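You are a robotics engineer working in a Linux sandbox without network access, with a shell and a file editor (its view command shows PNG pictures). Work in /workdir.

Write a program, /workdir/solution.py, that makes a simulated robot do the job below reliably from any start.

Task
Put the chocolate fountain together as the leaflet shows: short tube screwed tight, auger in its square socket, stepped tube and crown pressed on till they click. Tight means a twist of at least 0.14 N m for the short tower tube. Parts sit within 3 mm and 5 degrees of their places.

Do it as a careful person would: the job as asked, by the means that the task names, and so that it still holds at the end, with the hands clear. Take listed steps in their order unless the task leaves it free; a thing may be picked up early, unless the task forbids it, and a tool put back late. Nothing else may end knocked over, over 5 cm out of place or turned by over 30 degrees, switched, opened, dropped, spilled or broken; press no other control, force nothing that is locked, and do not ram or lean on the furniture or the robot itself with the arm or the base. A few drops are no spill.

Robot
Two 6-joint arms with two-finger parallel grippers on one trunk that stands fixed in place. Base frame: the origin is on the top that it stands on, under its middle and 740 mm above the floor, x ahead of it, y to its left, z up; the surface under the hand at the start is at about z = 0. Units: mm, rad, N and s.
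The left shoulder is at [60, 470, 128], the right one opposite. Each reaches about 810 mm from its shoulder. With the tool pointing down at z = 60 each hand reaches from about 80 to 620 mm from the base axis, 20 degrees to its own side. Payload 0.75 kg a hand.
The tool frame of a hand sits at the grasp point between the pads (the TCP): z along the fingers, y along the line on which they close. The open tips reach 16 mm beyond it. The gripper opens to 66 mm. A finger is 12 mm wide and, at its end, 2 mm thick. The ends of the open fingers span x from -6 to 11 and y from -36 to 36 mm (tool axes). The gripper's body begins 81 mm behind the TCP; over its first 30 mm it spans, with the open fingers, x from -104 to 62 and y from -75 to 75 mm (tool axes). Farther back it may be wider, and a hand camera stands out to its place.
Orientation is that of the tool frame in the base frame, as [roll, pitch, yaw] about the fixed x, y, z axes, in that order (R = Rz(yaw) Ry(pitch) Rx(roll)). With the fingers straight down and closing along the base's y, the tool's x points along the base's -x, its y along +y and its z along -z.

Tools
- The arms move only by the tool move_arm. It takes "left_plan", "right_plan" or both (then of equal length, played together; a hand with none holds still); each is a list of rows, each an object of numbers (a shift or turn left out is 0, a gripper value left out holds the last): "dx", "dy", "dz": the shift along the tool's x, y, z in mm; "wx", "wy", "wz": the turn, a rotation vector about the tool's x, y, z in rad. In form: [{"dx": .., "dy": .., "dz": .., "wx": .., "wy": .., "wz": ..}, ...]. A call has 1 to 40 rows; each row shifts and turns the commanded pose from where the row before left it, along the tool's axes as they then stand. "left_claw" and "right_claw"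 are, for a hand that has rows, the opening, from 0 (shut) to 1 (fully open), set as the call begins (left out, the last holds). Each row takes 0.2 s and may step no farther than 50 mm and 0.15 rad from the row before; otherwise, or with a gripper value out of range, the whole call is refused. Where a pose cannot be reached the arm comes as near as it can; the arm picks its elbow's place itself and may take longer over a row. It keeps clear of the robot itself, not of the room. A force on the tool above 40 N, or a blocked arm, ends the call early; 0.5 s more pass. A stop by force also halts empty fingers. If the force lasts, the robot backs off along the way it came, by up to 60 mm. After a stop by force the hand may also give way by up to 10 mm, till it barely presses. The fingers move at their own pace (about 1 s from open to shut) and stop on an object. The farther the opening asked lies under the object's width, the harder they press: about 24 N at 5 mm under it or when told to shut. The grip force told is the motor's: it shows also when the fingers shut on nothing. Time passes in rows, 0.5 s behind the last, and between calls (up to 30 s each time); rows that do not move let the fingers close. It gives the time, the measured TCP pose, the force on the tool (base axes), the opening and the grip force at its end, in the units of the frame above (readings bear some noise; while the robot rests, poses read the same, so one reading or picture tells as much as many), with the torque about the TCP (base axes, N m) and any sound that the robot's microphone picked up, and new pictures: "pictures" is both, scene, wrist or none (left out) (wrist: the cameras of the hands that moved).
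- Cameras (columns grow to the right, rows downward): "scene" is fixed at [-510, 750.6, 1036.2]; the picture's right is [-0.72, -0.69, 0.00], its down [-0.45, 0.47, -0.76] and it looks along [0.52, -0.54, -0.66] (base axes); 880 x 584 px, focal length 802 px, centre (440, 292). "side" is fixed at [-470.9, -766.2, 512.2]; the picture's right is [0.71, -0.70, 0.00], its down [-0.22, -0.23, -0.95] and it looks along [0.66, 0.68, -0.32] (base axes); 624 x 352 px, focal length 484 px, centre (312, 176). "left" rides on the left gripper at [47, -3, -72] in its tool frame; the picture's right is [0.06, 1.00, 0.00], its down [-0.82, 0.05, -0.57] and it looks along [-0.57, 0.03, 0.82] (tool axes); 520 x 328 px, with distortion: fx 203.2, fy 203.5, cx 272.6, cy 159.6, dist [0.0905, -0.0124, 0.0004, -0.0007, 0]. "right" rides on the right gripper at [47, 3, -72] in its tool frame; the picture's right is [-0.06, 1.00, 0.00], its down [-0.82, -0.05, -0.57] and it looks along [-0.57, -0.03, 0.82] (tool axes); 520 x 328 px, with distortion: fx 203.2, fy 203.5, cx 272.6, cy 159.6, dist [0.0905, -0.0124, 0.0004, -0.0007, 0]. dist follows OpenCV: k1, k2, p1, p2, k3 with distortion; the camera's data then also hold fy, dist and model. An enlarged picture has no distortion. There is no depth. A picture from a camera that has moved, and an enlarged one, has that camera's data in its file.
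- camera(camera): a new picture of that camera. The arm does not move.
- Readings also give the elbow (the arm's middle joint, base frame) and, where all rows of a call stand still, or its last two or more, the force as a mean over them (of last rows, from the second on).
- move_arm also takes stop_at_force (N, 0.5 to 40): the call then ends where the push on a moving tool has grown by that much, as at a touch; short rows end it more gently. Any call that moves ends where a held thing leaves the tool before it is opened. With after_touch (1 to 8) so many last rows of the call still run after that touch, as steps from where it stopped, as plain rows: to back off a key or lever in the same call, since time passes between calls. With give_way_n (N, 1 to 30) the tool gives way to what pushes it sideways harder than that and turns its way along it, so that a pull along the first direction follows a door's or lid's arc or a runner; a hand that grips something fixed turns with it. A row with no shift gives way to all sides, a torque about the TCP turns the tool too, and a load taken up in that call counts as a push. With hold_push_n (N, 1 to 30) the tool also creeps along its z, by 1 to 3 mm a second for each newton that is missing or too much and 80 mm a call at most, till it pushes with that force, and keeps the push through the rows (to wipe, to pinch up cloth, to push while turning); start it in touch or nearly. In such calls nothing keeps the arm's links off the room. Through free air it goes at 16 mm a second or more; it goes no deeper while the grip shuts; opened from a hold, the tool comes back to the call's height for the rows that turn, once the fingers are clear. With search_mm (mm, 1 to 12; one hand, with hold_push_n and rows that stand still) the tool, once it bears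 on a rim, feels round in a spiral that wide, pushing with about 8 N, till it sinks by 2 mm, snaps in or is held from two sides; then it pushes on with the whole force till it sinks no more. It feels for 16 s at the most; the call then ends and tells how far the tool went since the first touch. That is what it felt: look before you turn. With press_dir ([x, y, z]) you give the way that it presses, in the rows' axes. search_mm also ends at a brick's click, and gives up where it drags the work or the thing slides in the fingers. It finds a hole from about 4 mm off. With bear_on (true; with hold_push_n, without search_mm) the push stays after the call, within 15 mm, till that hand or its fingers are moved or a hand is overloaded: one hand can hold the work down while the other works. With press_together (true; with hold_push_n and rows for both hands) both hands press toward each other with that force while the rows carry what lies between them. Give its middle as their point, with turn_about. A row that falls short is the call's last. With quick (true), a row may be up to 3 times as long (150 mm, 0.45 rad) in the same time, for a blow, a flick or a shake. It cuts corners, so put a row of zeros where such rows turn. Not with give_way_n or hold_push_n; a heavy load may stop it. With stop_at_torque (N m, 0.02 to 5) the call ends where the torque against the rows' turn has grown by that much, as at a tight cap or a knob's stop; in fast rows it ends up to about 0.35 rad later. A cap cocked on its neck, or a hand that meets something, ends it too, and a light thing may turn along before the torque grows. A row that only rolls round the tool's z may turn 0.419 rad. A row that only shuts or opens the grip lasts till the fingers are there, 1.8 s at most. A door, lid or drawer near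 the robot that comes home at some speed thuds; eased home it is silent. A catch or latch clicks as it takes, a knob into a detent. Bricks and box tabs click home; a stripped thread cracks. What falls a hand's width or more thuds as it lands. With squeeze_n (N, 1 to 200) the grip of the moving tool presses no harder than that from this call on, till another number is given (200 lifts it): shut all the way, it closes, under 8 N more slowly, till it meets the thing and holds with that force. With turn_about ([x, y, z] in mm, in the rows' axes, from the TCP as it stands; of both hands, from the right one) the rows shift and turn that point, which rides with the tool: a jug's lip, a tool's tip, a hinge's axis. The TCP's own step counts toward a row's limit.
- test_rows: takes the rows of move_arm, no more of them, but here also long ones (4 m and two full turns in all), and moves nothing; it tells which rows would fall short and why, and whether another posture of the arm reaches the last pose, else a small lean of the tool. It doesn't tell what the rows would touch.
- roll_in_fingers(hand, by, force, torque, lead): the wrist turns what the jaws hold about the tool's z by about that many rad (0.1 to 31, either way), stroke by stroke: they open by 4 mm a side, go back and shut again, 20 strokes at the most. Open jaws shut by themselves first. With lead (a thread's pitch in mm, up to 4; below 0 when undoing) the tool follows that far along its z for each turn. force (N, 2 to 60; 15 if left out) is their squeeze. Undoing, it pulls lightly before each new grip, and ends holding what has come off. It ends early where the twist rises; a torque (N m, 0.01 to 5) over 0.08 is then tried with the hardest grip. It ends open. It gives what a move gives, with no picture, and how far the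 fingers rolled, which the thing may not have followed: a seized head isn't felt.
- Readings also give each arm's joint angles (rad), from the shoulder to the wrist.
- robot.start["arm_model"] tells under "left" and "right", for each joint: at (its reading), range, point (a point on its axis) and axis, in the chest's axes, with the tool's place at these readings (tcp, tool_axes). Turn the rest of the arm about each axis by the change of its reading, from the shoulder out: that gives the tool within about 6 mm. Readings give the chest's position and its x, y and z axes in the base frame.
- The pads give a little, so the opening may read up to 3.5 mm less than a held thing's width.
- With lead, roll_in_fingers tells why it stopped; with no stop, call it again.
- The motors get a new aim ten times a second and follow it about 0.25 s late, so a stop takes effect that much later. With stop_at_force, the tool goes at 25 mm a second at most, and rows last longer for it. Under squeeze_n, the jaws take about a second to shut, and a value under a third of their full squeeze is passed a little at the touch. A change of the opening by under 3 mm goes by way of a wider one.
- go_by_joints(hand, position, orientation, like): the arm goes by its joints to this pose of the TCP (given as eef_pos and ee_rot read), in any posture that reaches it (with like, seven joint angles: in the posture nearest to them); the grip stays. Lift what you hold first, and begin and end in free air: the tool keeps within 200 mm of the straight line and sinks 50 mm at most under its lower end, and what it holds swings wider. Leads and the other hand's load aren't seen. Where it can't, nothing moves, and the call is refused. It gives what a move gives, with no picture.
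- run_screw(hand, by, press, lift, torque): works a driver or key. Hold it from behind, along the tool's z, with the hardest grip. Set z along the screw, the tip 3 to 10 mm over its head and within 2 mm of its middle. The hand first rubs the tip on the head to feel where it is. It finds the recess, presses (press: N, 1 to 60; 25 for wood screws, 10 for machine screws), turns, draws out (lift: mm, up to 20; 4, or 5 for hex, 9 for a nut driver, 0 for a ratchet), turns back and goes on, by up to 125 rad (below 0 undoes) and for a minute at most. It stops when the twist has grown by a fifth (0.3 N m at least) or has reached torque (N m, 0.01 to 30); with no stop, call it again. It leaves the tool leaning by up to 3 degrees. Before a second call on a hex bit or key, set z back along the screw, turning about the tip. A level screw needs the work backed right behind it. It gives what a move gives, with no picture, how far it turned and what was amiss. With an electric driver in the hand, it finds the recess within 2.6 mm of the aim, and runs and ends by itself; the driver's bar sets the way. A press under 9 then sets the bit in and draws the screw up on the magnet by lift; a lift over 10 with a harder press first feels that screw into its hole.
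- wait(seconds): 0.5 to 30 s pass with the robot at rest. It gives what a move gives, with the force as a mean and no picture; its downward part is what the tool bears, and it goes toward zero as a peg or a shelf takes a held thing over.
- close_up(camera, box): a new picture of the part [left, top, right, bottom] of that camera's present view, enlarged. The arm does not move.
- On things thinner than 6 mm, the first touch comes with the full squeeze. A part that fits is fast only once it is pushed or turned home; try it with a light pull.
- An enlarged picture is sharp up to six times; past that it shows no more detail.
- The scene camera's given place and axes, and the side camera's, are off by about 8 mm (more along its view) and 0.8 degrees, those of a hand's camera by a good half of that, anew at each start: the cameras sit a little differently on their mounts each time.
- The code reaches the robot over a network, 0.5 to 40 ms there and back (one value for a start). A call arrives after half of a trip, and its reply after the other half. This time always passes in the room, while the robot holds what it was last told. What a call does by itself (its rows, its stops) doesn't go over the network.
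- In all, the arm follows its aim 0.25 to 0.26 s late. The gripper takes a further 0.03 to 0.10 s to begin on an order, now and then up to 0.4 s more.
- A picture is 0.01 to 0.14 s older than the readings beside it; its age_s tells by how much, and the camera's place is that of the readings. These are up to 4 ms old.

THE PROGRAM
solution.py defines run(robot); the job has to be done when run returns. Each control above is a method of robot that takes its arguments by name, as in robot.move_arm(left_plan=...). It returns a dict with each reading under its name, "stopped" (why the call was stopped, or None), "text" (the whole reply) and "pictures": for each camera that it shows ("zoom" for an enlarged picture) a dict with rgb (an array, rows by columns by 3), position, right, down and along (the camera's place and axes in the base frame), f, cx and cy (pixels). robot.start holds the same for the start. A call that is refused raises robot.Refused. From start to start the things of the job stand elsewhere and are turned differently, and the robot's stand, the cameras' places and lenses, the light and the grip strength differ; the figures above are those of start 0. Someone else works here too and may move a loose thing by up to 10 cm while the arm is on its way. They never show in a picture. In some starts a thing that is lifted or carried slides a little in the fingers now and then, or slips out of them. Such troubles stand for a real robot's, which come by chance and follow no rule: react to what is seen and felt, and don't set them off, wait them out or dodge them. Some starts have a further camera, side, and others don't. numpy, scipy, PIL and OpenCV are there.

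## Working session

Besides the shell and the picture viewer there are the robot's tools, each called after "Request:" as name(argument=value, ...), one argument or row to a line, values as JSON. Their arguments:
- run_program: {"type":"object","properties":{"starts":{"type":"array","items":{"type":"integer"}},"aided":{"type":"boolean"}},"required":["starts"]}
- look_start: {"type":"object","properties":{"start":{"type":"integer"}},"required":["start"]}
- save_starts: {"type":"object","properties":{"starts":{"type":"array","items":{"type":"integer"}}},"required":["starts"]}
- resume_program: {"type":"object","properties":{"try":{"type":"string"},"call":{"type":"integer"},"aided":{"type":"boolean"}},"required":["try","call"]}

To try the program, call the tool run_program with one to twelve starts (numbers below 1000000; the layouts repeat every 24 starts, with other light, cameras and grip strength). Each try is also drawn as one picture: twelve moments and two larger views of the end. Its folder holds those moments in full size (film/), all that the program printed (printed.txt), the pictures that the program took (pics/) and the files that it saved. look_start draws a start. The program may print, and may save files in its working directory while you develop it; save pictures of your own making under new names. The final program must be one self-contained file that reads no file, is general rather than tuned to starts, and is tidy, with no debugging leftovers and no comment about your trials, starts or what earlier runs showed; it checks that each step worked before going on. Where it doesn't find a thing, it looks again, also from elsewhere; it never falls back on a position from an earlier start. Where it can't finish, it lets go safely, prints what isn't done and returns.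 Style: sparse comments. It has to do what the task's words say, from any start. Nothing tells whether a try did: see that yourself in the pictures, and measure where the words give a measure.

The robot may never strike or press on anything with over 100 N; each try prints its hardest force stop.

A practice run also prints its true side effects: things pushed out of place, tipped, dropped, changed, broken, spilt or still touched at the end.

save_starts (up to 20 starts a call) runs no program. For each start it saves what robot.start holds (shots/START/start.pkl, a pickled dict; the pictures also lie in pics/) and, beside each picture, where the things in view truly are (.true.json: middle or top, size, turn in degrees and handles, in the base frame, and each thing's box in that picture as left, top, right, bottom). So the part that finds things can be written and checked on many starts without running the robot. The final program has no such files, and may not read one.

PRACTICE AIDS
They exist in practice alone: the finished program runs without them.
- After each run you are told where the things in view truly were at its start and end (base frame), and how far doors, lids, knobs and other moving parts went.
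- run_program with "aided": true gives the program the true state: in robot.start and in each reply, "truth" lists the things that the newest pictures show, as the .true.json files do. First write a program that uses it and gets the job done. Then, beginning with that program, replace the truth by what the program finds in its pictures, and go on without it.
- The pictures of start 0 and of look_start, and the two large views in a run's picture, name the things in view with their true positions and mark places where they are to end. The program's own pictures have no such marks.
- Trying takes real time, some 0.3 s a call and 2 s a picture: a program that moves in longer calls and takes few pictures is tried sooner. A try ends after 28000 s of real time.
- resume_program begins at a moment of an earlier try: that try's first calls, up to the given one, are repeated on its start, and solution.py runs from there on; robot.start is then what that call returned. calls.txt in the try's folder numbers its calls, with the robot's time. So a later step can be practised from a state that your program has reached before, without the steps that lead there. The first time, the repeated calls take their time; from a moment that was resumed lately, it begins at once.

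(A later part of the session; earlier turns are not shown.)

```bash
cd /workdir; ls; ls dev runs; cat dev/build.sh; wc -l dev/*.py
```

```text
dev
pics
runs
shots
solution.py
start0
dev:
a_geom.py
b_vision.py
base0.py
build.sh
c_shapes.py
cal1.py
cal2.py
cal3.py
cal4.py
d_model.py
dbg.py
e1.py
e2.py
e_arm.py
f_cell.py
fake.py
fr1.py
fr2.py
geo1.py
geo2.py
h_task.py
mont.py
tool.py
vis0.py
vis1.py
x3.py
x4.py
x5.py

runs:
002_start0
003_start9
004_start0
004_start9
005_start0
006_start0
007_start0
007_start5
#!/bin/bash
cd /workdir/dev; cat a_geom.py b_vision.py c_shapes.py d_model.py e_arm.py f_cell.py "$@" > ../solution.py; python3 -c "import sys; sys.path.insert(0,'/workdir'); sys.dont_write_bytecode=True; import solution"
    66 dev/a_geom.py
   139 dev/b_vision.py
   113 dev/base0.py
   193 dev/c_shapes.py
    58 dev/cal1.py
    20 dev/cal2.py
    15 dev/cal3.py
    35 dev/cal4.py
   171 dev/d_model.py
    73 dev/dbg.py
    20 dev/e1.py
    32 dev/e2.py
   122 dev/e_arm.py
   122 dev/f_cell.py
    23 dev/fake.py
    21 dev/fr1.py
    10 dev/fr2.py
    38 dev/geo1.py
    39 dev/geo2.py
   171 dev/h_task.py
    14 dev/mont.py
    39 dev/tool.py
    63 dev/vis0.py
   139 dev/vis1.py
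    53 dev/x3.py
    31 dev/x4.py
    23 dev/x5.py
  1843 total
```

```bash
cd /workdir/dev; cat a_geom.py b_vision.py
```

```text
"""Assembles the chocolate fountain with two arms.

Every part is recognised and measured by fitting its ring edges to the pictures. All those measurements go into
one least-squares model of the parts, the cameras and the arms' joint errors, which the motions are aimed by.
"""
import cv2
import numpy as np
from scipy.linalg import cho_factor, cho_solve
from scipy.ndimage import maximum_filter
from scipy.spatial import ConvexHull
from scipy.spatial.transform import Rotation

UP = np.array([0., 0., 1.])
EYE = np.eye(3)
DOWN = np.diag([-1., 1., -1.])
DEG = np.pi / 180
HANDS = ('left', 'right')
RNG = np.random.default_rng(0)


class Trouble(Exception):
    """A step did not work."""


def turn(v):
    return cv2.Rodrigues(np.asarray(v, float))[0]


def rotvec(R):
    return Rotation.from_matrix(R).as_rotvec()


def norm(v):
    return np.linalg.norm(v, axis=-1)


def unit(v):
    return v / (norm(v)[..., None] + 1e-12)


def skew(v):
    return np.array([[0, -v[2], v[1]], [v[2], 0, -v[0]], [-v[1], v[0], 0.]])


def swing(a, b):
    """The shortest turn that takes direction a to direction b."""
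    c = np.cross(a, b)
    return unit(c) * np.arctan2(norm(c), a @ b)


def heading(az):
    return np.array([np.cos(az), np.sin(az), 0.])


def attitude(az, pitch, roll=0.):
    """Tool axes, leaning by pitch from straight down toward the heading az."""
    return turn(UP * az) @ turn([0, -pitch, 0]) @ DOWN @ turn(UP * roll)


def wrap(a, period=2 * np.pi):
    return (a + period / 2) % period - period / 2


def spread(mm, rad):
    return np.diag([mm ** 2] * 3 + [rad ** 2] * 3)


# ---------------------------------------------------------------- pictures and edge fitting

class Picture:
    def __init__(self, data):
        self.rgb = data['rgb']
        self.f = np.array([data['f'], data.get('fy', data['f'])])
        self.c = np.array([data['cx'], data['cy']]) - 0.5
        self.dist = data.get('dist')
        self.h, self.w = self.rgb.shape[:2]
        self.smooth = cv2.GaussianBlur(self.rgb.astype(np.float32), (0, 0), 0.6)

    def pixel(self, P):
        z = np.maximum(P[..., 2], 1.)
        x, y = P[..., 0] / z, P[..., 1] / z
        if self.dist is not None:
            k1, k2, p1, p2, k3 = self.dist
            r2 = np.minimum(x * x + y * y, 4)
            k = 1 + r2 * (k1 + r2 * (k2 + r2 * k3))
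            x, y = x * k + 2 * p1 * x * y + p2 * (r2 + 2 * x * x), y * k + p1 * (r2 + 2 * y * y) + 2 * p2 * x * y
        return np.stack([x, y], -1) * self.f + self.c

    def shows(self, uv):
        return (uv[..., 0] > 3) & (uv[..., 0] < self.w - 4) & (uv[..., 1] > 3) & (uv[..., 1] < self.h - 4)

    def crossings(self, uv, n, reach, most):
        """Offsets and strengths of the edges that cross the normals n at uv."""
        off = np.arange(-reach - 1, reach + 1.01, 0.5)
        along, line = np.stack([-n[:, 1], n[:, 0]], 1), 0
        for a in (-1.5, 0, 1.5):
            at = ((uv + a * along)[:, None] + n[:, None] * off[None, :, None]).astype(np.float32)
            line = line + cv2.remap(self.smooth, at[..., 0], at[..., 1], cv2.INTER_CUBIC,
                                    borderMode=cv2.BORDER_REPLICATE) / 3
        g = np.sqrt(((line[:, 2:] - line[:, :-2]) ** 2).mean(2))
        lo, m, hi = g[:, :-2], g[:, 1:-1], g[:, 2:]
        w = np.where((m > lo) & (m >= hi), m * m / (m * m + 16) * (0.6 + 0.4 * m / (m + 20)), 0)
        off = off[2:-2] + 0.5 * np.clip(0.5 * (lo - hi) / np.minimum(lo - 2 * m + hi, -1e-6), -.5, .5)
        best = np.argsort(-w, 1)[:, :most]
        return np.take_along_axis(off, best, 1), np.take_along_axis(w, best, 1)


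def edge_field(rgb, blur):
    """Edge direction as a doubled angle, with a strength that saturates."""
    im = cv2.GaussianBlur(rgb.astype(np.float32), (0, 0), blur)
    gx, gy = cv2.Sobel(im, -1, 1, 0) / 8, cv2.Sobel(im, -1, 0, 1) / 8
    xx, yy, xy = (gx * gx).sum(2), (gy * gy).sum(2), (gx * gy).sum(2)
    m = np.sqrt(xx + yy)
    w = 1 / (m + 12 / blur) / (m + 1e-3)
    return (xx - yy) * w, 2 * xy * w


def trace(pic, shape, t, R, screens, gap):
    """The shape's visible edges at the pose (t, R) in camera axes: pixels, normals and the normals' Jacobian."""
    depth = max((t + R[:, 2] * shape.height / 2)[2], 50.)
    P, T = shape.edges(-R.T @ t, gap * depth / pic.f[0])
    Q = P @ R.T
    seen = pic.shows(pic.pixel(Q + t)) & ((Q + t)[:, 2] > 10)
    for other, t2, R2 in screens:
        if seen.any():
            seen[seen] = ~other.hides((Q[seen] + t - t2) @ R2, -R2.T @ t2)
    Q, T = Q[seen], T[seen] @ R.T
    uv = pic.pixel(Q + t)
    D = np.stack([(pic.pixel(Q + t + 0.01 * e) - uv) / 0.01 for e in EYE], 2)
    d = unit((D * T[:, None]).sum(2))
    n = np.stack([d[:, 1], -d[:, 0]], 1)
    G = (D * n[..., None]).sum(1)
    return uv, n, np.c_[G, np.cross(Q, G)]


def best_shifts(pic, uv, n, reach):
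    corner = np.floor(uv.min(0)).astype(int)
    at, score = np.round(uv - corner).astype(int), 0
    for field, value in zip(edge_field(pic.rgb, 2.), (n[:, 0] ** 2 - n[:, 1] ** 2, 2 * n[:, 0] * n[:, 1])):
        stencil = np.zeros(at.max(0)[::-1] + 1, np.float32)
        np.add.at(stencil, (at[:, 1], at[:, 0]), value / len(uv))
        window = np.pad(field, reach + 1)[corner[1] + 1:, corner[0] + 1:]
        window = window[:stencil.shape[0] + 2 * reach, :stencil.shape[1] + 2 * reach]
        score = score + cv2.matchTemplate(window, stencil, cv2.TM_CCORR)
    i, j = np.nonzero((score == maximum_filter(score, 9)) & (score >= score.max() - 0.3 * abs(score.max())))
    return [np.array([j[k], i[k]]) - reach for k in np.argsort(-score[i, j])[:3]]


def anneal(J, off, w, starts, stiffness, mean, widths):
    """From many starts at once, the pose step that lays the most model edges on picture edges."""
    X, J, off, w = (a.astype(np.float32) for a in (starts, J, off, w))
    JJ = (J[:, :, None] * J[:, None]).reshape(len(J), -1)
    for k, width in enumerate(widths):
        e = off - (X @ J.T)[..., None]
        p = w * np.exp(-0.5 * (e / width) ** 2)
        pull, hold = (p * p * e).sum(2) / ((p * p).sum(2) + 1e-12), 0.5 * p.max(2)
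        score = hold.sum(1) - 0.5 * (((X - mean) @ stiffness) * (X - mean)).sum(1)
        H = (hold @ JJ).reshape(-1, 6, 6) / width ** 2 + stiffness
        g = (hold * pull) @ J / width ** 2 + (mean - X) @ stiffness
        X = (X + np.linalg.solve(H, g[..., None])[..., 0]).astype(np.float32)
        if k % 4 == 3 and len(X) > 8:
            keep = np.argsort(-score)[:len(X) // 2]
            X, score = X[keep], score[keep]
    return X[score.argmax()].astype(float), score.max()


class Fit:
    def __init__(self, t, R, score, uv, J, support):
        self.t, self.R, self.score, self.uv, self.support = t, R, score, uv, support
        self.quality = support.mean()
        self.info = J.T @ (J * support[:, None])


def fit_shape(pic, shape, t0, R0, cov, screens=()):
    """The pose in camera axes at which the shape best matches the picture, near (t0, R0) with covariance cov."""
    uv, n, J = trace(pic, shape, t0, R0, screens, 4)
    if len(uv) < 20:
        return None
    stiffness, guesses, best = np.linalg.inv(cov), [(np.zeros(6), cov)], None
    doubt = np.sqrt(((J @ cov) * J).sum(1).max())
    if doubt > 3:
        slide = np.linalg.pinv(n, rcond=1e-2) @ J
        gain = cov @ slide.T @ np.linalg.inv(slide @ cov @ slide.T + 2 * np.eye(2))
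        guesses = [(gain @ d, cov - gain @ slide @ cov) for d in best_shifts(pic, uv, n, int(min(3 * doubt, 150)))]
    rounds = ((7, 96, np.repeat([2.5, 1.6, 1.1, .8], 4)), (5, 48, np.repeat([1.2, .9, .7], 4)),
              (4, 1, np.repeat([.7, .6], 3)))
    for x, C in guesses:
        for k, (gap, tries, widths) in enumerate(rounds):
            uv, n, J = trace(pic, shape, t0 + x[:3], turn(x[3:]) @ R0, screens, gap)
            if len(uv) < 12:
                break
            reach = (int(np.clip(2.5 * np.sqrt(abs((J @ C) * J).sum(1).max()), 5, 20)), 7, 3)[k]
            off, w = pic.crossings(uv, n, reach, gap)
            if k:
                C = np.linalg.inv(stiffness + J.T @ J / len(J) / 2)
            starts = RNG.multivariate_normal(np.zeros(6), C, tries, method='eigh', check_valid='ignore')
            starts[0] = 0
            step, score = anneal(J, off, w, starts, stiffness, -x, widths)
            x = x + step
        else:
            if best is None or score > best.score:
                support = (w * np.exp(-0.5 * ((off - (J @ step)[:, None]) / 0.6) ** 2)).max(1)
                best = Fit(t0 + x[:3], turn(x[3:]) @ R0, score, uv + n * (J @ step)[:, None], J, support)
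    return best
```

```bash
cd /workdir/dev; cat c_shapes.py d_model.py
```

```text
# ---------------------------------------------------------------- shapes

def ring(r, z, gap, phase=0.):
    n = int(np.clip(2 * np.pi * r / gap, 16, 200))
    a = (np.arange(n) + phase) * 2 * np.pi / n
    return np.stack([r * np.cos(a), r * np.sin(a), z + 0 * a], 1), np.stack([-np.sin(a), np.cos(a), 0 * a], 1)


def line(a, b, gap):
    n = int(np.clip(norm(b - a) / gap, 1, 150))
    return a + np.outer((np.arange(n) + 0.5) / n, b - a), np.tile(unit(b - a), (n, 1))


def box(xs, ys, zs):
    return np.array([(x, y, z) for z in zs for x in xs for y in ys], float)


class Shape:
    round = True

    def edges(self, eye, gap):
        """The edge points that can be seen from eye, and their tangents."""
        P, T = (np.vstack(a) for a in zip((np.zeros((0, 3)),) * 2, *self.curves(eye, gap)))
        seen = ~self.hides(P, eye)
        return P[seen], T[seen]


class Turned(Shape):
    """A solid of revolution: its section as (radius, height), the corners that show as rings, and the faces
    that show as outlines."""

    def __init__(self, section, rings=(), sides=()):
        self.section, self.rings, self.sides = np.array(section, float), rings, sides
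        self.radius, self.height = self.section.max(0)
        self.skin = np.vstack([ring(r, z, 12)[0] for r, z in self.section if r > 0])

    def curves(self, eye, gap):
        for i in self.rings:
            yield ring(*self.section[i], gap, 0.37 * i)
        for i in self.sides:
            a, b = self.section[i], self.section[i + 1]
            dr, dz = unit(b - a)
            c = (dz * a[0] + dr * (eye[2] - a[1])) / (dz * max(np.hypot(*eye[:2]), 1e-6))
            for sign in (-1, 1) if abs(c) < 0.97 else ():
                out = heading(np.arctan2(eye[1], eye[0]) + sign * np.arccos(c))
                yield line((a[0] + 0.02) * out + a[1] * UP, (b[0] + 0.02) * out + b[1] * UP, gap)

    def hides(self, P, eye):
        a, b = self.section, np.roll(self.section, -1, 0)
        far = norm(eye - P)[:, None]
        D = (eye - P) / far
        dr, dz = (b - a).T
        flat = abs(dz) < 1e-3
        dz = np.where(flat, 1e-3, dz)
        r0, r1 = a[:, 0] + dr / dz * (P[:, 2:] - a[:, 1]), dr / dz * D[:, 2:]
        A = (D[:, :2] ** 2).sum(1)[:, None] - r1 ** 2
        B = (P[:, :2] * D[:, :2]).sum(1)[:, None] - r0 * r1
        disc = B * B - A * ((P[:, :2] ** 2).sum(1)[:, None] - r0 ** 2)
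        t = (a[:, 1] - P[:, 2:]) / np.where(abs(D[:, 2:]) < 1e-9, 1e-9, D[:, 2:])
        r = np.hypot(P[:, :1] + t * D[:, :1], P[:, 1:2] + t * D[:, 1:2])
        hit = flat & (t > 0.7) & (t < far) & ((r - a[:, 0]) * (r - b[:, 0]) < 0)
        for sign in (-1, 1):
            t = (sign * np.sqrt(np.maximum(disc, 0)) - B) / np.where(abs(A) < 1e-9, 1e-9, A)
            u = (P[:, 2:] + t * D[:, 2:] - a[:, 1]) / dz
            hit |= ~flat & (disc > 0) & (t > 0.7) & (t < far) & (u >= 0) & (u <= 1)
        return hit.any(1)

    def distance(self, P):
        """How far the points are outside the shape; below zero inside it."""
        a, d = self.section, np.roll(self.section, -1, 0) - self.section
        e = np.stack([np.hypot(P[:, 0], P[:, 1]), P[:, 2]], 1)[:, None] - a
        gap = norm(e - d * np.clip((e * d).sum(2) / (d * d).sum(1), 0, 1)[..., None]).min(1)
        u = e[..., 1] / np.where(d[:, 1], d[:, 1], 1e-9)
        return np.where(((u >= 0) & (u < 1) & (u * d[:, 0] > e[..., 0])).sum(1) % 2, -gap, gap)


def rod(radius, low, high, rings=(), sides=()):
    return Turned([(0, low), (radius, low), (radius, high), (0, high)], rings, sides)


class Block(Shape):
    """The convex hull of some corners."""
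    round = False

    def __init__(self, corners):
        hull = ConvexHull(corners)
        self.planes = np.unique(hull.equations.round(6), axis=0)
        self.radius, self.height = np.hypot(*corners[:, :2].T).max(), corners[:, 2].max()
        on = abs(corners @ self.planes[:, :3].T + self.planes[:, 3]) < 1e-3
        self.lines = [(corners[i], corners[j]) for i in hull.vertices for j in hull.vertices
                      if i < j and (on[i] & on[j]).sum() > 1]
        self.skin = np.vstack([corners] + [line(a, b, 12)[0] for a, b in self.lines])

    def curves(self, eye, gap):
        return [line(a, b, gap) for a, b in self.lines]

    def hides(self, P, eye):
        far = norm(eye - P)[:, None]
        rate = (eye - P) / far @ self.planes[:, :3].T
        t = -(P @ self.planes[:, :3].T + self.planes[:, 3] + 0.01) / np.where(abs(rate) < 1e-9, 1e-9, rate)
        return np.where(rate < 0, t, 0.7).max(1, initial=0.7) < np.where(rate < 0, far, np.minimum(t, far)).min(1)

    def distance(self, P):
        return (P @ self.planes[:, :3].T + self.planes[:, 3]).max(1)


class Group(Shape):
    """Shapes that share one frame."""

    def __init__(self, *members):
        self.members, self.round = members, all(m.round for m in members)
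        self.radius, self.height = max(m.radius for m in members), max(m.height for m in members)
        self.skin = np.vstack([m.skin for m in members])

    def curves(self, eye, gap):
        return [c for m in self.members for c in m.curves(eye, gap)]

    def hides(self, P, eye):
        return np.any([m.hides(P, eye) for m in self.members], 0)

    def distance(self, P):
        return np.min([m.distance(P) for m in self.members], 0)


class Flights(Turned):
    """The auger's screw: seven turns, of which the ends run out into the shaft."""
    round = False

    def __init__(self):
        super().__init__([(0, 22), (13, 22), (13, 163), (0, 163)])

    def curves(self, eye, gap):
        a = np.arange(2.5, 14 * np.pi - 2.5, gap / 13)
        for face in (-1, 1):
            yield (np.stack([13 * np.cos(a), 13 * np.sin(a), 22.5 + face + a * 10 / np.pi], 1),
                   unit(np.stack([-13 * np.sin(a), 13 * np.cos(a), 10 / np.pi + 0 * a], 1)))

    def hides(self, P, eye):
        D = unit(eye - P)
        A, B = (D[:, :2] ** 2).sum(1) + 1e-9, (P[:, :2] * D[:, :2]).sum(1)
        half = np.sqrt(np.maximum(B * B - A * ((P[:, :2] ** 2).sum(1) - 169), 0))
        near, far = np.maximum((-B - half) / A, 0), np.clip((-B + half) / A, 0, norm(eye - P))
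        Q = P[:, None] + np.linspace(near, far, 7).T[..., None] * D[:, None]
        lap = np.floor((Q[..., 2] - 22.5) / 20 - np.unwrap(np.arctan2(Q[..., 1], Q[..., 0])) / 2 / np.pi)
        return ((lap[:, 1:] != lap[:, :-1]) & (Q[:, 1:, 2] > 24) & (Q[:, 1:, 2] < 161)).any(1) & (far > near)


class Socket(Turned):
    """The boss of the base, with the square mouth in its top."""
    round = False

    def __init__(self):
        super().__init__([(0, 78), (19.5, 78), (19.5, 91.7), (17.9, 94), (0, 94)], rings=(3,))

    def curves(self, eye, gap):
        c = box((-5.4, 5.4), (-5.4, 5.4), (94,))[[0, 1, 3, 2, 0]]
        return [*super().curves(eye, 2 * gap), *(line(a, b, gap / 2) for a, b in zip(c, c[1:]))]


def tier(rim, collar, neck):
    return Turned([(rim, 0), (collar, neck), (collar, neck + 14), (collar - 3, neck + 14), (collar - 3, neck - 1.2),
                   (rim - 2, 0)], rings=range(5))


SHAPES = {
    'base': Turned([(0, 0), (70, 5), (70, 72), (90, 80), (104, 104), (97.9, 104), (86, 82.7), (75, 78), (19.5, 78),
                    (19.5, 91.7), (17.9, 94), (0, 94)], rings=(4, 5, 6)),
    'large tier': tier(72, 26, 28),
    'middle tier': tier(58, 23.5, 24),
    'small tier': tier(45, 21, 20),
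    'crown': Turned([(21, 0), (21, 16), (27, 22), (27, 32), (25, 32), (25, 22.7), (14.4, 15), (18, 14), (18, 0)],
                    rings=(0, 3, 4, 5, 6)),
    'short tube': Turned([(25, 0), (25, 55), (22.5, 55), (22.5, 74), (21.5, 75), (19.65, 75), (18.7, 74),
                          (18.7, 62.5), (15.3, 62.5), (15.3, 0)], rings=range(1, 9)),
    'stepped tube': Turned([(18, 0), (18, 12), (22.5, 12), (22.5, 36), (20, 36), (20, 74), (17.5, 74), (17.5, 111),
                            (16.7, 112), (15.2, 112), (15.2, 0)], rings=(2, 3, 4, 5, 6, 8, 9)),
    'stand': Block(box((-40, 40), (-40, 40), (0, 21))),
    'auger': Group(Turned([(0, 16), (5.75, 16), (5.75, 189.5), (4.6, 191), (0, 191)], rings=(3,), sides=(1,)),
                   Flights(), Block(box((-5, 5), (-5, 5), (0, 16)))),
}

SOCKET = Socket()

# The robot's own bulk; the gripper and its shut fingers are in tool axes.
GRIPPER = Group(Block(box((-25, 25), (-60, 60), (-81, -112))), Block(box((-25, 25), (-35, 35), (-112, -200))),
                Block(box((25, 62), (-22, 22), (-76, -100))), Block(box((-104, -25), (-24, 24), (-81, -140))))
FINGERS = [Block(np.r_[box((-2.5, 8), (0, 2.5 * s), (16.3,)), box((-25, 31), (0, 24 * s), (-52,)),
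                       box((-18, 24), (0, 26 * s), (-81,))]) for s in (1, -1)]
UPPER_ARM, FOREARM = rod(30, 0, 306), rod(32, 0, 300)
ARM_FOOT = Turned([(0, 0), (115, 0), (115, 22), (75, 22), (75, 80), (50, 80), (50, 150), (0, 150)])
MAST_FOOT, MAST = rod(47, 0, 85), rod(30, 40, 800)


# ---------------------------------------------------------------- the arms' geometry and the model of the scene

class Chain:
    """An arm's kinematics in the base frame."""
    JOINTS = [0, 1, 3, 4, 5, 6]

    def __init__(self, start, hand):
        m = start['arm_model'][hand]
        axes, chest = np.array(start['chest axes']).T, np.array(start['chest position'])
        self.q0, self.limits = np.array(m['at'])[self.JOINTS], np.array(m['range'])[self.JOINTS]
        self.points = np.array(m['point'])[self.JOINTS] @ axes.T + chest
        self.axes = unit(np.array(m['axis'])[self.JOINTS] @ axes.T)
        self.p0 = axes @ m['tcp'] + chest
        self.R0 = Rotation.from_matrix(axes @ np.array(m['tool_axes']).T).as_matrix()
        self.shoulder = self.points[1]
        self.limits[[2, 4], 0] = 0.3, 0.15  # keeps the elbow and the wrist from going straight

    def forward(self, q):
        """Tool place and axes, the joints' places, and the Jacobian."""
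        R, t, points, axes = EYE, np.zeros(3), np.zeros((6, 3)), np.zeros((6, 3))
        for i in range(6):
            points[i], axes[i] = R @ self.points[i] + t, R @ self.axes[i]
            R = R @ turn(self.axes[i] * (q[i] - self.q0[i]))
            t = points[i] - R @ self.points[i]
        p = R @ self.p0 + t
        return p, R @ self.R0, points, np.vstack([np.cross(axes, p - points).T, axes.T])

    def inverse(self, p, R, q):
        scale = np.array([.005] * 3 + [1.] * 3)
        for _ in range(30):
            p1, R1, _, J = self.forward(q)
            e, J = np.r_[p - p1, cv2.Rodrigues(R @ R1.T)[0][:, 0]] * scale, J * scale[:, None]
            if abs(e).max() < 3e-5:
                return q
            step = np.linalg.solve(J.T @ J + 1e-4 * np.eye(6), J.T @ e)
            q = q + step * min(1, 0.5 / abs(step).max())
        return None

    def room(self, q):
        """How far the nearest joint is from its limit."""
        return min((q - self.limits[:, 0]).min(), (self.limits[:, 1] - q).min())

    def bearing(self, p):
        return np.arctan2(*(p - self.shoulder)[1::-1])

    def guess(self, p, R):
        """A posture with the elbow up and the wrist bent down, near the pose."""
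        side, az = np.sign(self.axes[0, 2]), self.bearing(p - 200 * R[:, 2])
        across = np.cross(UP, heading(az))
        return np.array([side * az, 0, 1.3, 0, 1.1, side * np.arctan2(R[:, 0] @ across, R[:, 1] @ across)])

    def angles(self, reply, hand):
        """The joint readings, with their rounding refined by the tool's position reading."""
        q = np.array(reply[hand + '_joint angles'])[self.JOINTS]
        p, _, _, J = self.forward(q)
        return q + J[:3].T @ np.linalg.solve(J[:3] @ J[:3].T + 300 ** 2 * EYE, reply[hand + '_eef_pos'] - p)


class Frame:
    """A pose, with its Jacobian (speed of the origin, turn rate) over the model's unknowns at index."""

    def __init__(self, p, R, index=(), J=np.zeros((6, 0))):
        self.p, self.R, self.index, self.J = p, R, np.array(index, int), J

    def child(self, p, R, index):
        at = self.R @ p
        J = np.hstack([self.J, np.kron(np.eye(2), self.R)])
        J[:3, :-6] -= skew(at) @ self.J[3:]
        return Frame(self.p + at, self.R @ R, np.r_[self.index, index], J)


class Stop:
    """An arm's reading at rest; its own unknowns take up the encoders' steps."""

    def __init__(self, hand, q, index=None):
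        self.hand, self.q, self.index = hand, q, index


class Body:
    """Something rigid on the table, or in the given hand."""

    def __init__(self, shape, p, R, index, hand=None):
        self.shape, self.p, self.R, self.index, self.hand = shape, p, R, index, hand


class Model:
    def __init__(self, start):
        self.x, self.sigma, self.sightings, self.factor = np.zeros(0), np.zeros(0), [], None
        self.chains = {h: Chain(start, h) for h in HANDS}
        self.errors = {h: self.unknowns([1 * DEG, .5 * DEG, .5 * DEG] + [3 * DEG] * 3 + [8, 8, 3]) for h in HANDS}
        self.cameras = {}
        for name, d in start['pictures'].items():
            p = np.array(d['position'], float)
            R = Rotation.from_matrix(np.array([d['right'], d['down'], d['along']]).T).as_matrix()
            if name in HANDS:
                tool = Rotation.from_euler('xyz', start[name + '_ee_rot']).as_matrix()
                self.cameras[name] = Body(None, tool.T @ (p - start[name + '_eef_pos']), tool.T @ R,
                                          self.unknowns([4, 4, 5] + [.5 * DEG] * 3), name)
            else:
                self.cameras[name] = Body(None, p, R, self.unknowns([10] * 3 + [.8 * DEG] * 3))

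    def unknowns(self, sigma):
        self.x, self.sigma, self.factor = np.r_[self.x, np.zeros(len(sigma))], np.r_[self.sigma, sigma], None
        return np.arange(len(self.x) - len(sigma), len(self.x))

    def body(self, shape, p, R, sigma, hand=None):
        return Body(shape, np.array(p, float), R, self.unknowns(sigma), hand)

    def tool(self, stop):
        index = self.errors[stop.hand]
        q = stop.q + self.x[index[:6]] + (0 if stop.index is None else self.x[stop.index])
        p, R, _, J = self.chains[stop.hand].forward(q)
        frame = Frame(p + self.x[index[6:]], R, index, np.hstack([J, np.eye(6)[:, :3]]))
        if stop.index is not None:
            frame.index, frame.J = np.r_[index, stop.index], np.hstack([frame.J, J])
        return frame

    def local(self, body):
        return body.p + self.x[body.index[:3]], turn(self.x[body.index[3:]]) @ body.R

    def frame(self, body, stops=None):
        parent = self.tool(stops[body.hand]) if body.hand else Frame(np.zeros(3), EYE)
        return parent.child(*self.local(body), body.index)

    def relative(self, camera, body, stops):
        """The body as the camera has it."""
        c, b = self.frame(self.cameras[camera], stops), self.frame(body, stops)
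        J = np.hstack([b.J, -c.J])
        J[:3, len(b.index):] += skew(b.p - c.p) @ c.J[3:]
        index, back = np.unique(np.r_[b.index, c.index], return_inverse=True)
        J = np.kron(np.eye(2), c.R.T) @ J @ np.eye(len(index))[back]
        return Frame(c.R.T @ (b.p - c.p), c.R.T @ b.R, index, J)

    def covariance(self, frame):
        if self.factor is None:
            self.solve(1)
        J = np.zeros((6, len(self.x)))
        J[:, frame.index] = frame.J * self.sigma[frame.index]
        return J @ cho_solve(self.factor, J.T, check_finite=False)

    def misfit(self, sighting):
        camera, body, stops, t, R, spins, weight = sighting
        f = self.relative(camera, body, stops)
        twist = swing(f.R[:, 2], R[:, 2]) if spins else cv2.Rodrigues(R @ f.R.T)[0][:, 0]
        return np.r_[t - f.p, twist], f

    def add(self, camera, body, stops, fit, spins):
        info = fit.info / (0.3 ** 2 + 0.002 * fit.support.sum())
        ray = np.r_[fit.t * 0.0012, 0, 0, 0]
        weight = info @ np.linalg.inv(np.eye(6) + (spread(0.08, 0.08 * DEG) + np.outer(ray, ray)) @ info)
        self.sightings.append((camera, body, dict(stops), fit.t, fit.R, spins, (weight + weight.T) / 2))
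        self.solve()

    def forget(self, body):
        self.sightings = [s for s in self.sightings if s[1] is not body]
        self.solve()

    def solve(self, rounds=3):
        for k in range(rounds):
            H, g = np.eye(len(self.x)), -self.x / self.sigma
            for s in self.sightings:
                e, f = self.misfit(s)
                fresh = k == 0 and rounds > 1 and s is self.sightings[-1]
                W = s[-1] / (1 if fresh else 1 + e @ s[-1] @ e / 20)
                J = f.J * self.sigma[f.index]
                H[np.ix_(f.index, f.index)] += J.T @ W @ J
                g[f.index] += J.T @ W @ e
            self.factor = cho_factor(H, check_finite=False)
            self.x = self.x + self.sigma * cho_solve(self.factor, g, check_finite=False)
```

```bash
cd /workdir/dev; cat e_arm.py f_cell.py
```

```text
# ---------------------------------------------------------------- moving an arm

def along(a, b):
    """A frame at a whose z points to b."""
    return a, turn(swing(UP, unit(b - a)))


class Arm:
    SLACK = np.array([4.5, 7.5, 7, 4.5, 3, 5.5]) / 1000
    SAG = np.array([0, -4, -3, 0, -4.5, 0]) / 1000

    def __init__(self, cell, hand):
        self.cell, self.hand, self.model, self.chain = cell, hand, cell.model, cell.model.chains[hand]
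        self.lag, self.stop, self.anchor, self.held = np.zeros(6), Stop(hand, None), None, None

    def read(self, reply):
        self.q = self.chain.angles(reply, self.hand)
        self.width, self.grip = reply[self.hand + '_grip_width'], reply[self.hand + '_grasp_force']
        self.force = np.array(reply[self.hand + '_ft_force'])
        near = self.anchor is not None and abs(self.q - self.anchor).max() < 0.35
        self.stop = Stop(self.hand, self.q, self.stop.index if near else None)

    def fix(self):
        """The present stop, with unknowns for what the arm's model misses round this posture."""
        if self.stop.index is None:
            self.stop.index, self.anchor = self.model.unknowns([.0006] * 3 + [.001] * 3), self.q
        return self.stop

    def errors(self):
        x = self.model.x[self.model.errors[self.hand]]
        return x[:6] + (0 if self.stop.index is None else self.model.x[self.stop.index]), x[6:]

    def pose(self, q=None):
        """Where the tool truly is at these readings, with the joints' places."""
        dq, dp = self.errors()
        p, R, points, _ = self.chain.forward((self.q if q is None else q) + dq)
        return p + dp, R, points + dp

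    def posture(self, p, R, near=None):
        """The readings at which the tool truly has this pose, or None."""
        dq, dp = self.errors()
        q = self.chain.inverse(p - dp, R, self.chain.guess(p, R) if near is None else near + dq)
        if q is None:
            return None
        if near is None:
            q = wrap(q if q[4] > 0 else q * [1, 1, 1, 1, -1, 1] + [0, 0, 0, np.pi, 0, np.pi])
        return q - dq if self.chain.room(q - dq) > 0.04 else None

    def solids(self, q=None, width=None):
        """The arm's bulk as (shape, place, axes), from the fingers inward."""
        p, R, points = self.pose(q)
        half = R[:, 1] * (self.width if width is None else width) / 2
        return [(FINGERS[0], p + half, R), (FINGERS[1], p - half, R), (GRIPPER, p, R),
                (FOREARM, *along(points[2], points[4])), (UPPER_ARM, *along(points[1], points[2]))]

    def sweep(self, a, b, mm=40., rad=0.13):
        """Postures that lead from a to b by the joints, a row apart."""
        J = [self.chain.forward(a + (b - a) * u)[3] @ (b - a) for u in (0, .5, 1)]
        n = int(np.ceil(max(max(norm(v[:3]) / mm, norm(v[3:]) / rad) for v in J) + 1e-6))
        return [a + (b - a) * (i + 1) / n for i in range(n)]

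    def straight(self, p, R, mm=15., q=None):
        """Postures that lead the tool straight to this pose."""
        path = [self.q if q is None else q]
        p0, R0, _ = self.pose(path[0])
        w = rotvec(R @ R0.T)
        n = int(np.ceil(max(norm(p - p0) / mm, norm(w) / 0.08, 1e-6)))
        for i in range(1, n + 1):
            path.append(self.posture(p0 + (p - p0) * i / n, turn(w * i / n) @ R0, path[-1]))
            if path[-1] is None or abs(path[-1] - path[-2]).max() > 0.5:
                return None
        return path[1:]

    def rows(self, path):
        """Rows along the path. Each joint is led by its friction's slack, on the side to which it moves."""
        rows, last, lag = [], self.q, self.lag
        p0, R0 = self.chain.forward(last + lag + self.SAG)[:2]
        for q in path:
            way = np.sign(q - last) * (abs(q - last) > 3e-4)
            lag = np.where(way * lag < self.SLACK * abs(way), way * self.SLACK, lag)
            p, R = self.chain.forward(q + lag + self.SAG)[:2]
            d, w = R0.T @ (p - p0), rotvec(R0.T @ R)
            n = int(np.ceil(max(norm(d) / 49, norm(w) / 0.148, 1e-6)))
            for i in range(n):
                step = np.r_[turn(-w * i / n) @ d, w] / n
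                rows.append(dict(zip(('dx', 'dy', 'dz', 'wx', 'wy', 'wz'), step.tolist())))
            last, p0, R0 = q, p, R
        return rows, lag

    def drive(self, path, **options):
        """Runs the path and returns the last reply."""
        for i in range(0, len(path), 30):
            piece = path[i:i + 30]
            (rows, lag), before = self.rows(piece), piece[-2] if len(piece) > 1 else self.q
            reply = self.call(rows + [{'dx': 0.}], **options)
            moved = (abs(self.q - before) > 0.002) & ((self.q - before) * lag > 0)
            self.lag = np.where(moved, np.sign(lag) * self.SLACK,
                                np.clip(lag + piece[-1] - self.q, -1.6 * self.SLACK, 1.6 * self.SLACK))
            if reply['stopped']:
                self.lag = np.zeros(6)
                break
        return reply

    def call(self, rows, claw=None, **options):
        if claw is not None:
            options[self.hand + '_claw'] = float(np.clip(claw / 66, 0, 1))
        return self.cell.call('move_arm', **{self.hand + '_plan': rows}, **options)

    def slide(self, p, R, mm=15., **options):
        path = self.straight(p, R, mm)
        if path is None:
            raise Trouble(f'the {self.hand} arm does not reach {p.round()}')
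        return self.drive(path, **options)

    def settle(self, p, R, within=0.3, tries=4):
        for _ in range(tries):
            at, axes, _ = self.pose()
            if norm(at - p) < within and norm(rotvec(axes @ R.T)) < within * DEG:
                break
            self.slide(p, R)


# ---------------------------------------------------------------- the work cell: seeing, and moving clear of things

class Cell:
    def __init__(self, robot):
        self.robot, self.model, self.parts = robot, Model(robot.start), {}
        self.lenses = {name: Picture(d) for name, d in robot.start['pictures'].items()}
        self.fixed = [name for name in self.lenses if name not in HANDS]
        self.arms = {hand: Arm(self, hand) for hand in HANDS}
        for arm in self.arms.values():
            arm.read(robot.start)
        self.fixtures = [(MAST_FOOT, np.zeros(3), EYE), (MAST, *along(np.zeros(3), np.array([-.42, 0, 1])))]
        self.fixtures += [(ARM_FOOT, arm.chain.shoulder * [1, 1, 0], EYE) for arm in self.arms.values()]

    def call(self, name, **options):
        reply = getattr(self.robot, name)(**options)
        for hand, arm in self.arms.items():
            if hand + '_eef_pos' in reply:
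                arm.read(reply)
        return reply

    def stops(self):
        return {hand: arm.stop for hand, arm in self.arms.items()}

    def frame(self, body):
        return self.model.frame(body, self.stops())

    def solids(self, without=()):
        frames = [(b.shape, self.frame(b)) for b in self.parts.values() if b not in without]
        return self.fixtures + [(shape, f.p, f.R) for shape, f in frames]

    def screens(self, camera, body):
        """All that may hide the body, in the camera's axes."""
        c = self.frame(self.model.cameras[camera])
        solids = self.solids([body])
        for hand, arm in self.arms.items():
            solids = solids + arm.solids()[:2 if hand == camera else None]
        return [(shape, c.R.T @ (p - c.p), c.R.T @ R) for shape, p, R in solids]

    def look(self, camera, body, least=0.3, shape=None):
        """Measures the body in a close-up; the fit, or None where it does not show."""
        for hand in {camera, body.hand} & set(HANDS):
            self.arms[hand].fix()
        lens, screens, shape = self.lenses[camera], self.screens(camera, body), shape or body.shape
        f = self.model.relative(camera, body, self.stops())
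        cov = self.model.covariance(f) + spread(0.3, 0.2 * DEG)
        uv, _, J = trace(lens, shape, f.p, f.R, screens, 1)
        if len(uv) < 25:
            return None
        size = np.array([lens.w, lens.h])
        half = np.maximum(np.ptp(uv, axis=0) / 2 + 2.5 * np.sqrt(((J @ cov) * J).sum(1).max()) + 3, size / 12)
        middle = np.clip((uv.min(0) + uv.max(0)) / 2, size / 12, size - size / 12)
        corners = np.r_[np.maximum(middle - half, 0), np.minimum(middle + half, size)]
        pic = Picture(self.robot.close_up(camera=camera, box=corners.round().astype(int).tolist())['pictures']['zoom'])
        fit = fit_shape(pic, shape, f.p, f.R, cov, screens)
        if fit is None or fit.quality < least:
            return None
        self.model.add(camera, body, self.stops(), fit, shape.round)
        return fit

    def clearance(self, arm, q, solids, width=None, load=None):
        """The least gap between the solids or the table and the arm, with a load (shape, place, axes) in its tool."""
        own = arm.solids(q, width)
        if load:
            _, p, R = own[2]
            own.append((load[0], p + R @ load[1], R @ load[2]))
        skin = np.vstack([shape.skin @ R.T + p for shape, p, R in own if shape not in (FOREARM, UPPER_ARM)])
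        links = np.vstack([p + np.outer(np.linspace(low, shape.height, 8), R[:, 2])
                           for (shape, p, R), low in zip(own[3:5], (0, 150))])
        P, thick = np.vstack([skin, links]), np.r_[np.zeros(len(skin)), np.full(len(links), FOREARM.radius)]
        least = (P[:, 2] - thick).min()
        for shape, p, R in solids:
            local = (P - p) @ R
            near = (np.hypot(local[:, 0], local[:, 1]) - thick < shape.radius + 60) & (local[:, 2] < shape.height + 90)
            if near.any():
                least = min(least, (shape.distance(local[near]) - thick[near]).min())
        return least

    def other(self, arm):
        return self.arms[HANDS[arm.hand == 'left']]

    def route(self, arm, goal, margin=20):
        """A path by the joints to the posture that keeps clear of everything, or None."""
        solids = self.solids([arm.held]) + self.other(arm).solids()
        load = arm.held and (arm.held.shape, *self.model.local(arm.held))

        def gap(q):
            return self.clearance(arm, q, solids, load=load)

        def raised(q, by):
            return np.clip(q + by * np.array([0, -1, 0, 0, 1, 0]), *(arm.chain.limits.T + [[0.07], [-0.07]]))

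        need = min(margin, gap(arm.q) - 1, gap(goal) - 1)
        ways = [[raised(arm.q, a), raised(goal, b)] for a in (0, .15, .35, .6) for b in (0, .15, .35, .6)]
        ways += [[raised(arm.q, a), via, raised(goal, a)] for a in (0, .3) for via in self.vias(arm, goal)]
        ways = [[arm.q, *way, goal] for way in ways]
        for way in sorted(ways, key=lambda way: norm(np.diff(way, axis=0)).sum()):
            path = [q for a, b in zip(way, way[1:]) if norm(b - a) > 1e-6 for q in arm.sweep(a, b)] or [goal]
            if all(gap(q) > need for q in path[::-1]):
                return path
        return None

    def vias(self, arm, goal):
        mid = (arm.q + goal) / 2
        return [np.array([q1, q2, 1.2, mid[3], 1.3, mid[5]]) for q1 in (arm.q[0], mid[0], goal[0]) for q2 in (-.5, -.1)]

    def travel(self, arm, goal, **options):
        path = self.route(arm, goal)
        if path is None:
            raise Trouble(f'the {arm.hand} arm has no clear way')
        reply = arm.drive(path, **options)
        if reply['stopped']:
            raise Trouble(f'the {arm.hand} arm was stopped: {reply["stopped"]}')

    def aim(self, arm, eye, target, spin=0.):
        """The posture that puts the hand's camera at eye, with the target in the free part of its picture."""
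        p, R = self.model.local(self.model.cameras[arm.hand])
        sight = R @ unit(np.array([0, -0.2, 1]))
        axes = attitude(arm.chain.bearing(eye), 0, spin)
        axes = turn(swing(axes @ sight, unit(target - eye))) @ axes
        return arm.posture(eye - axes @ p, axes)
```

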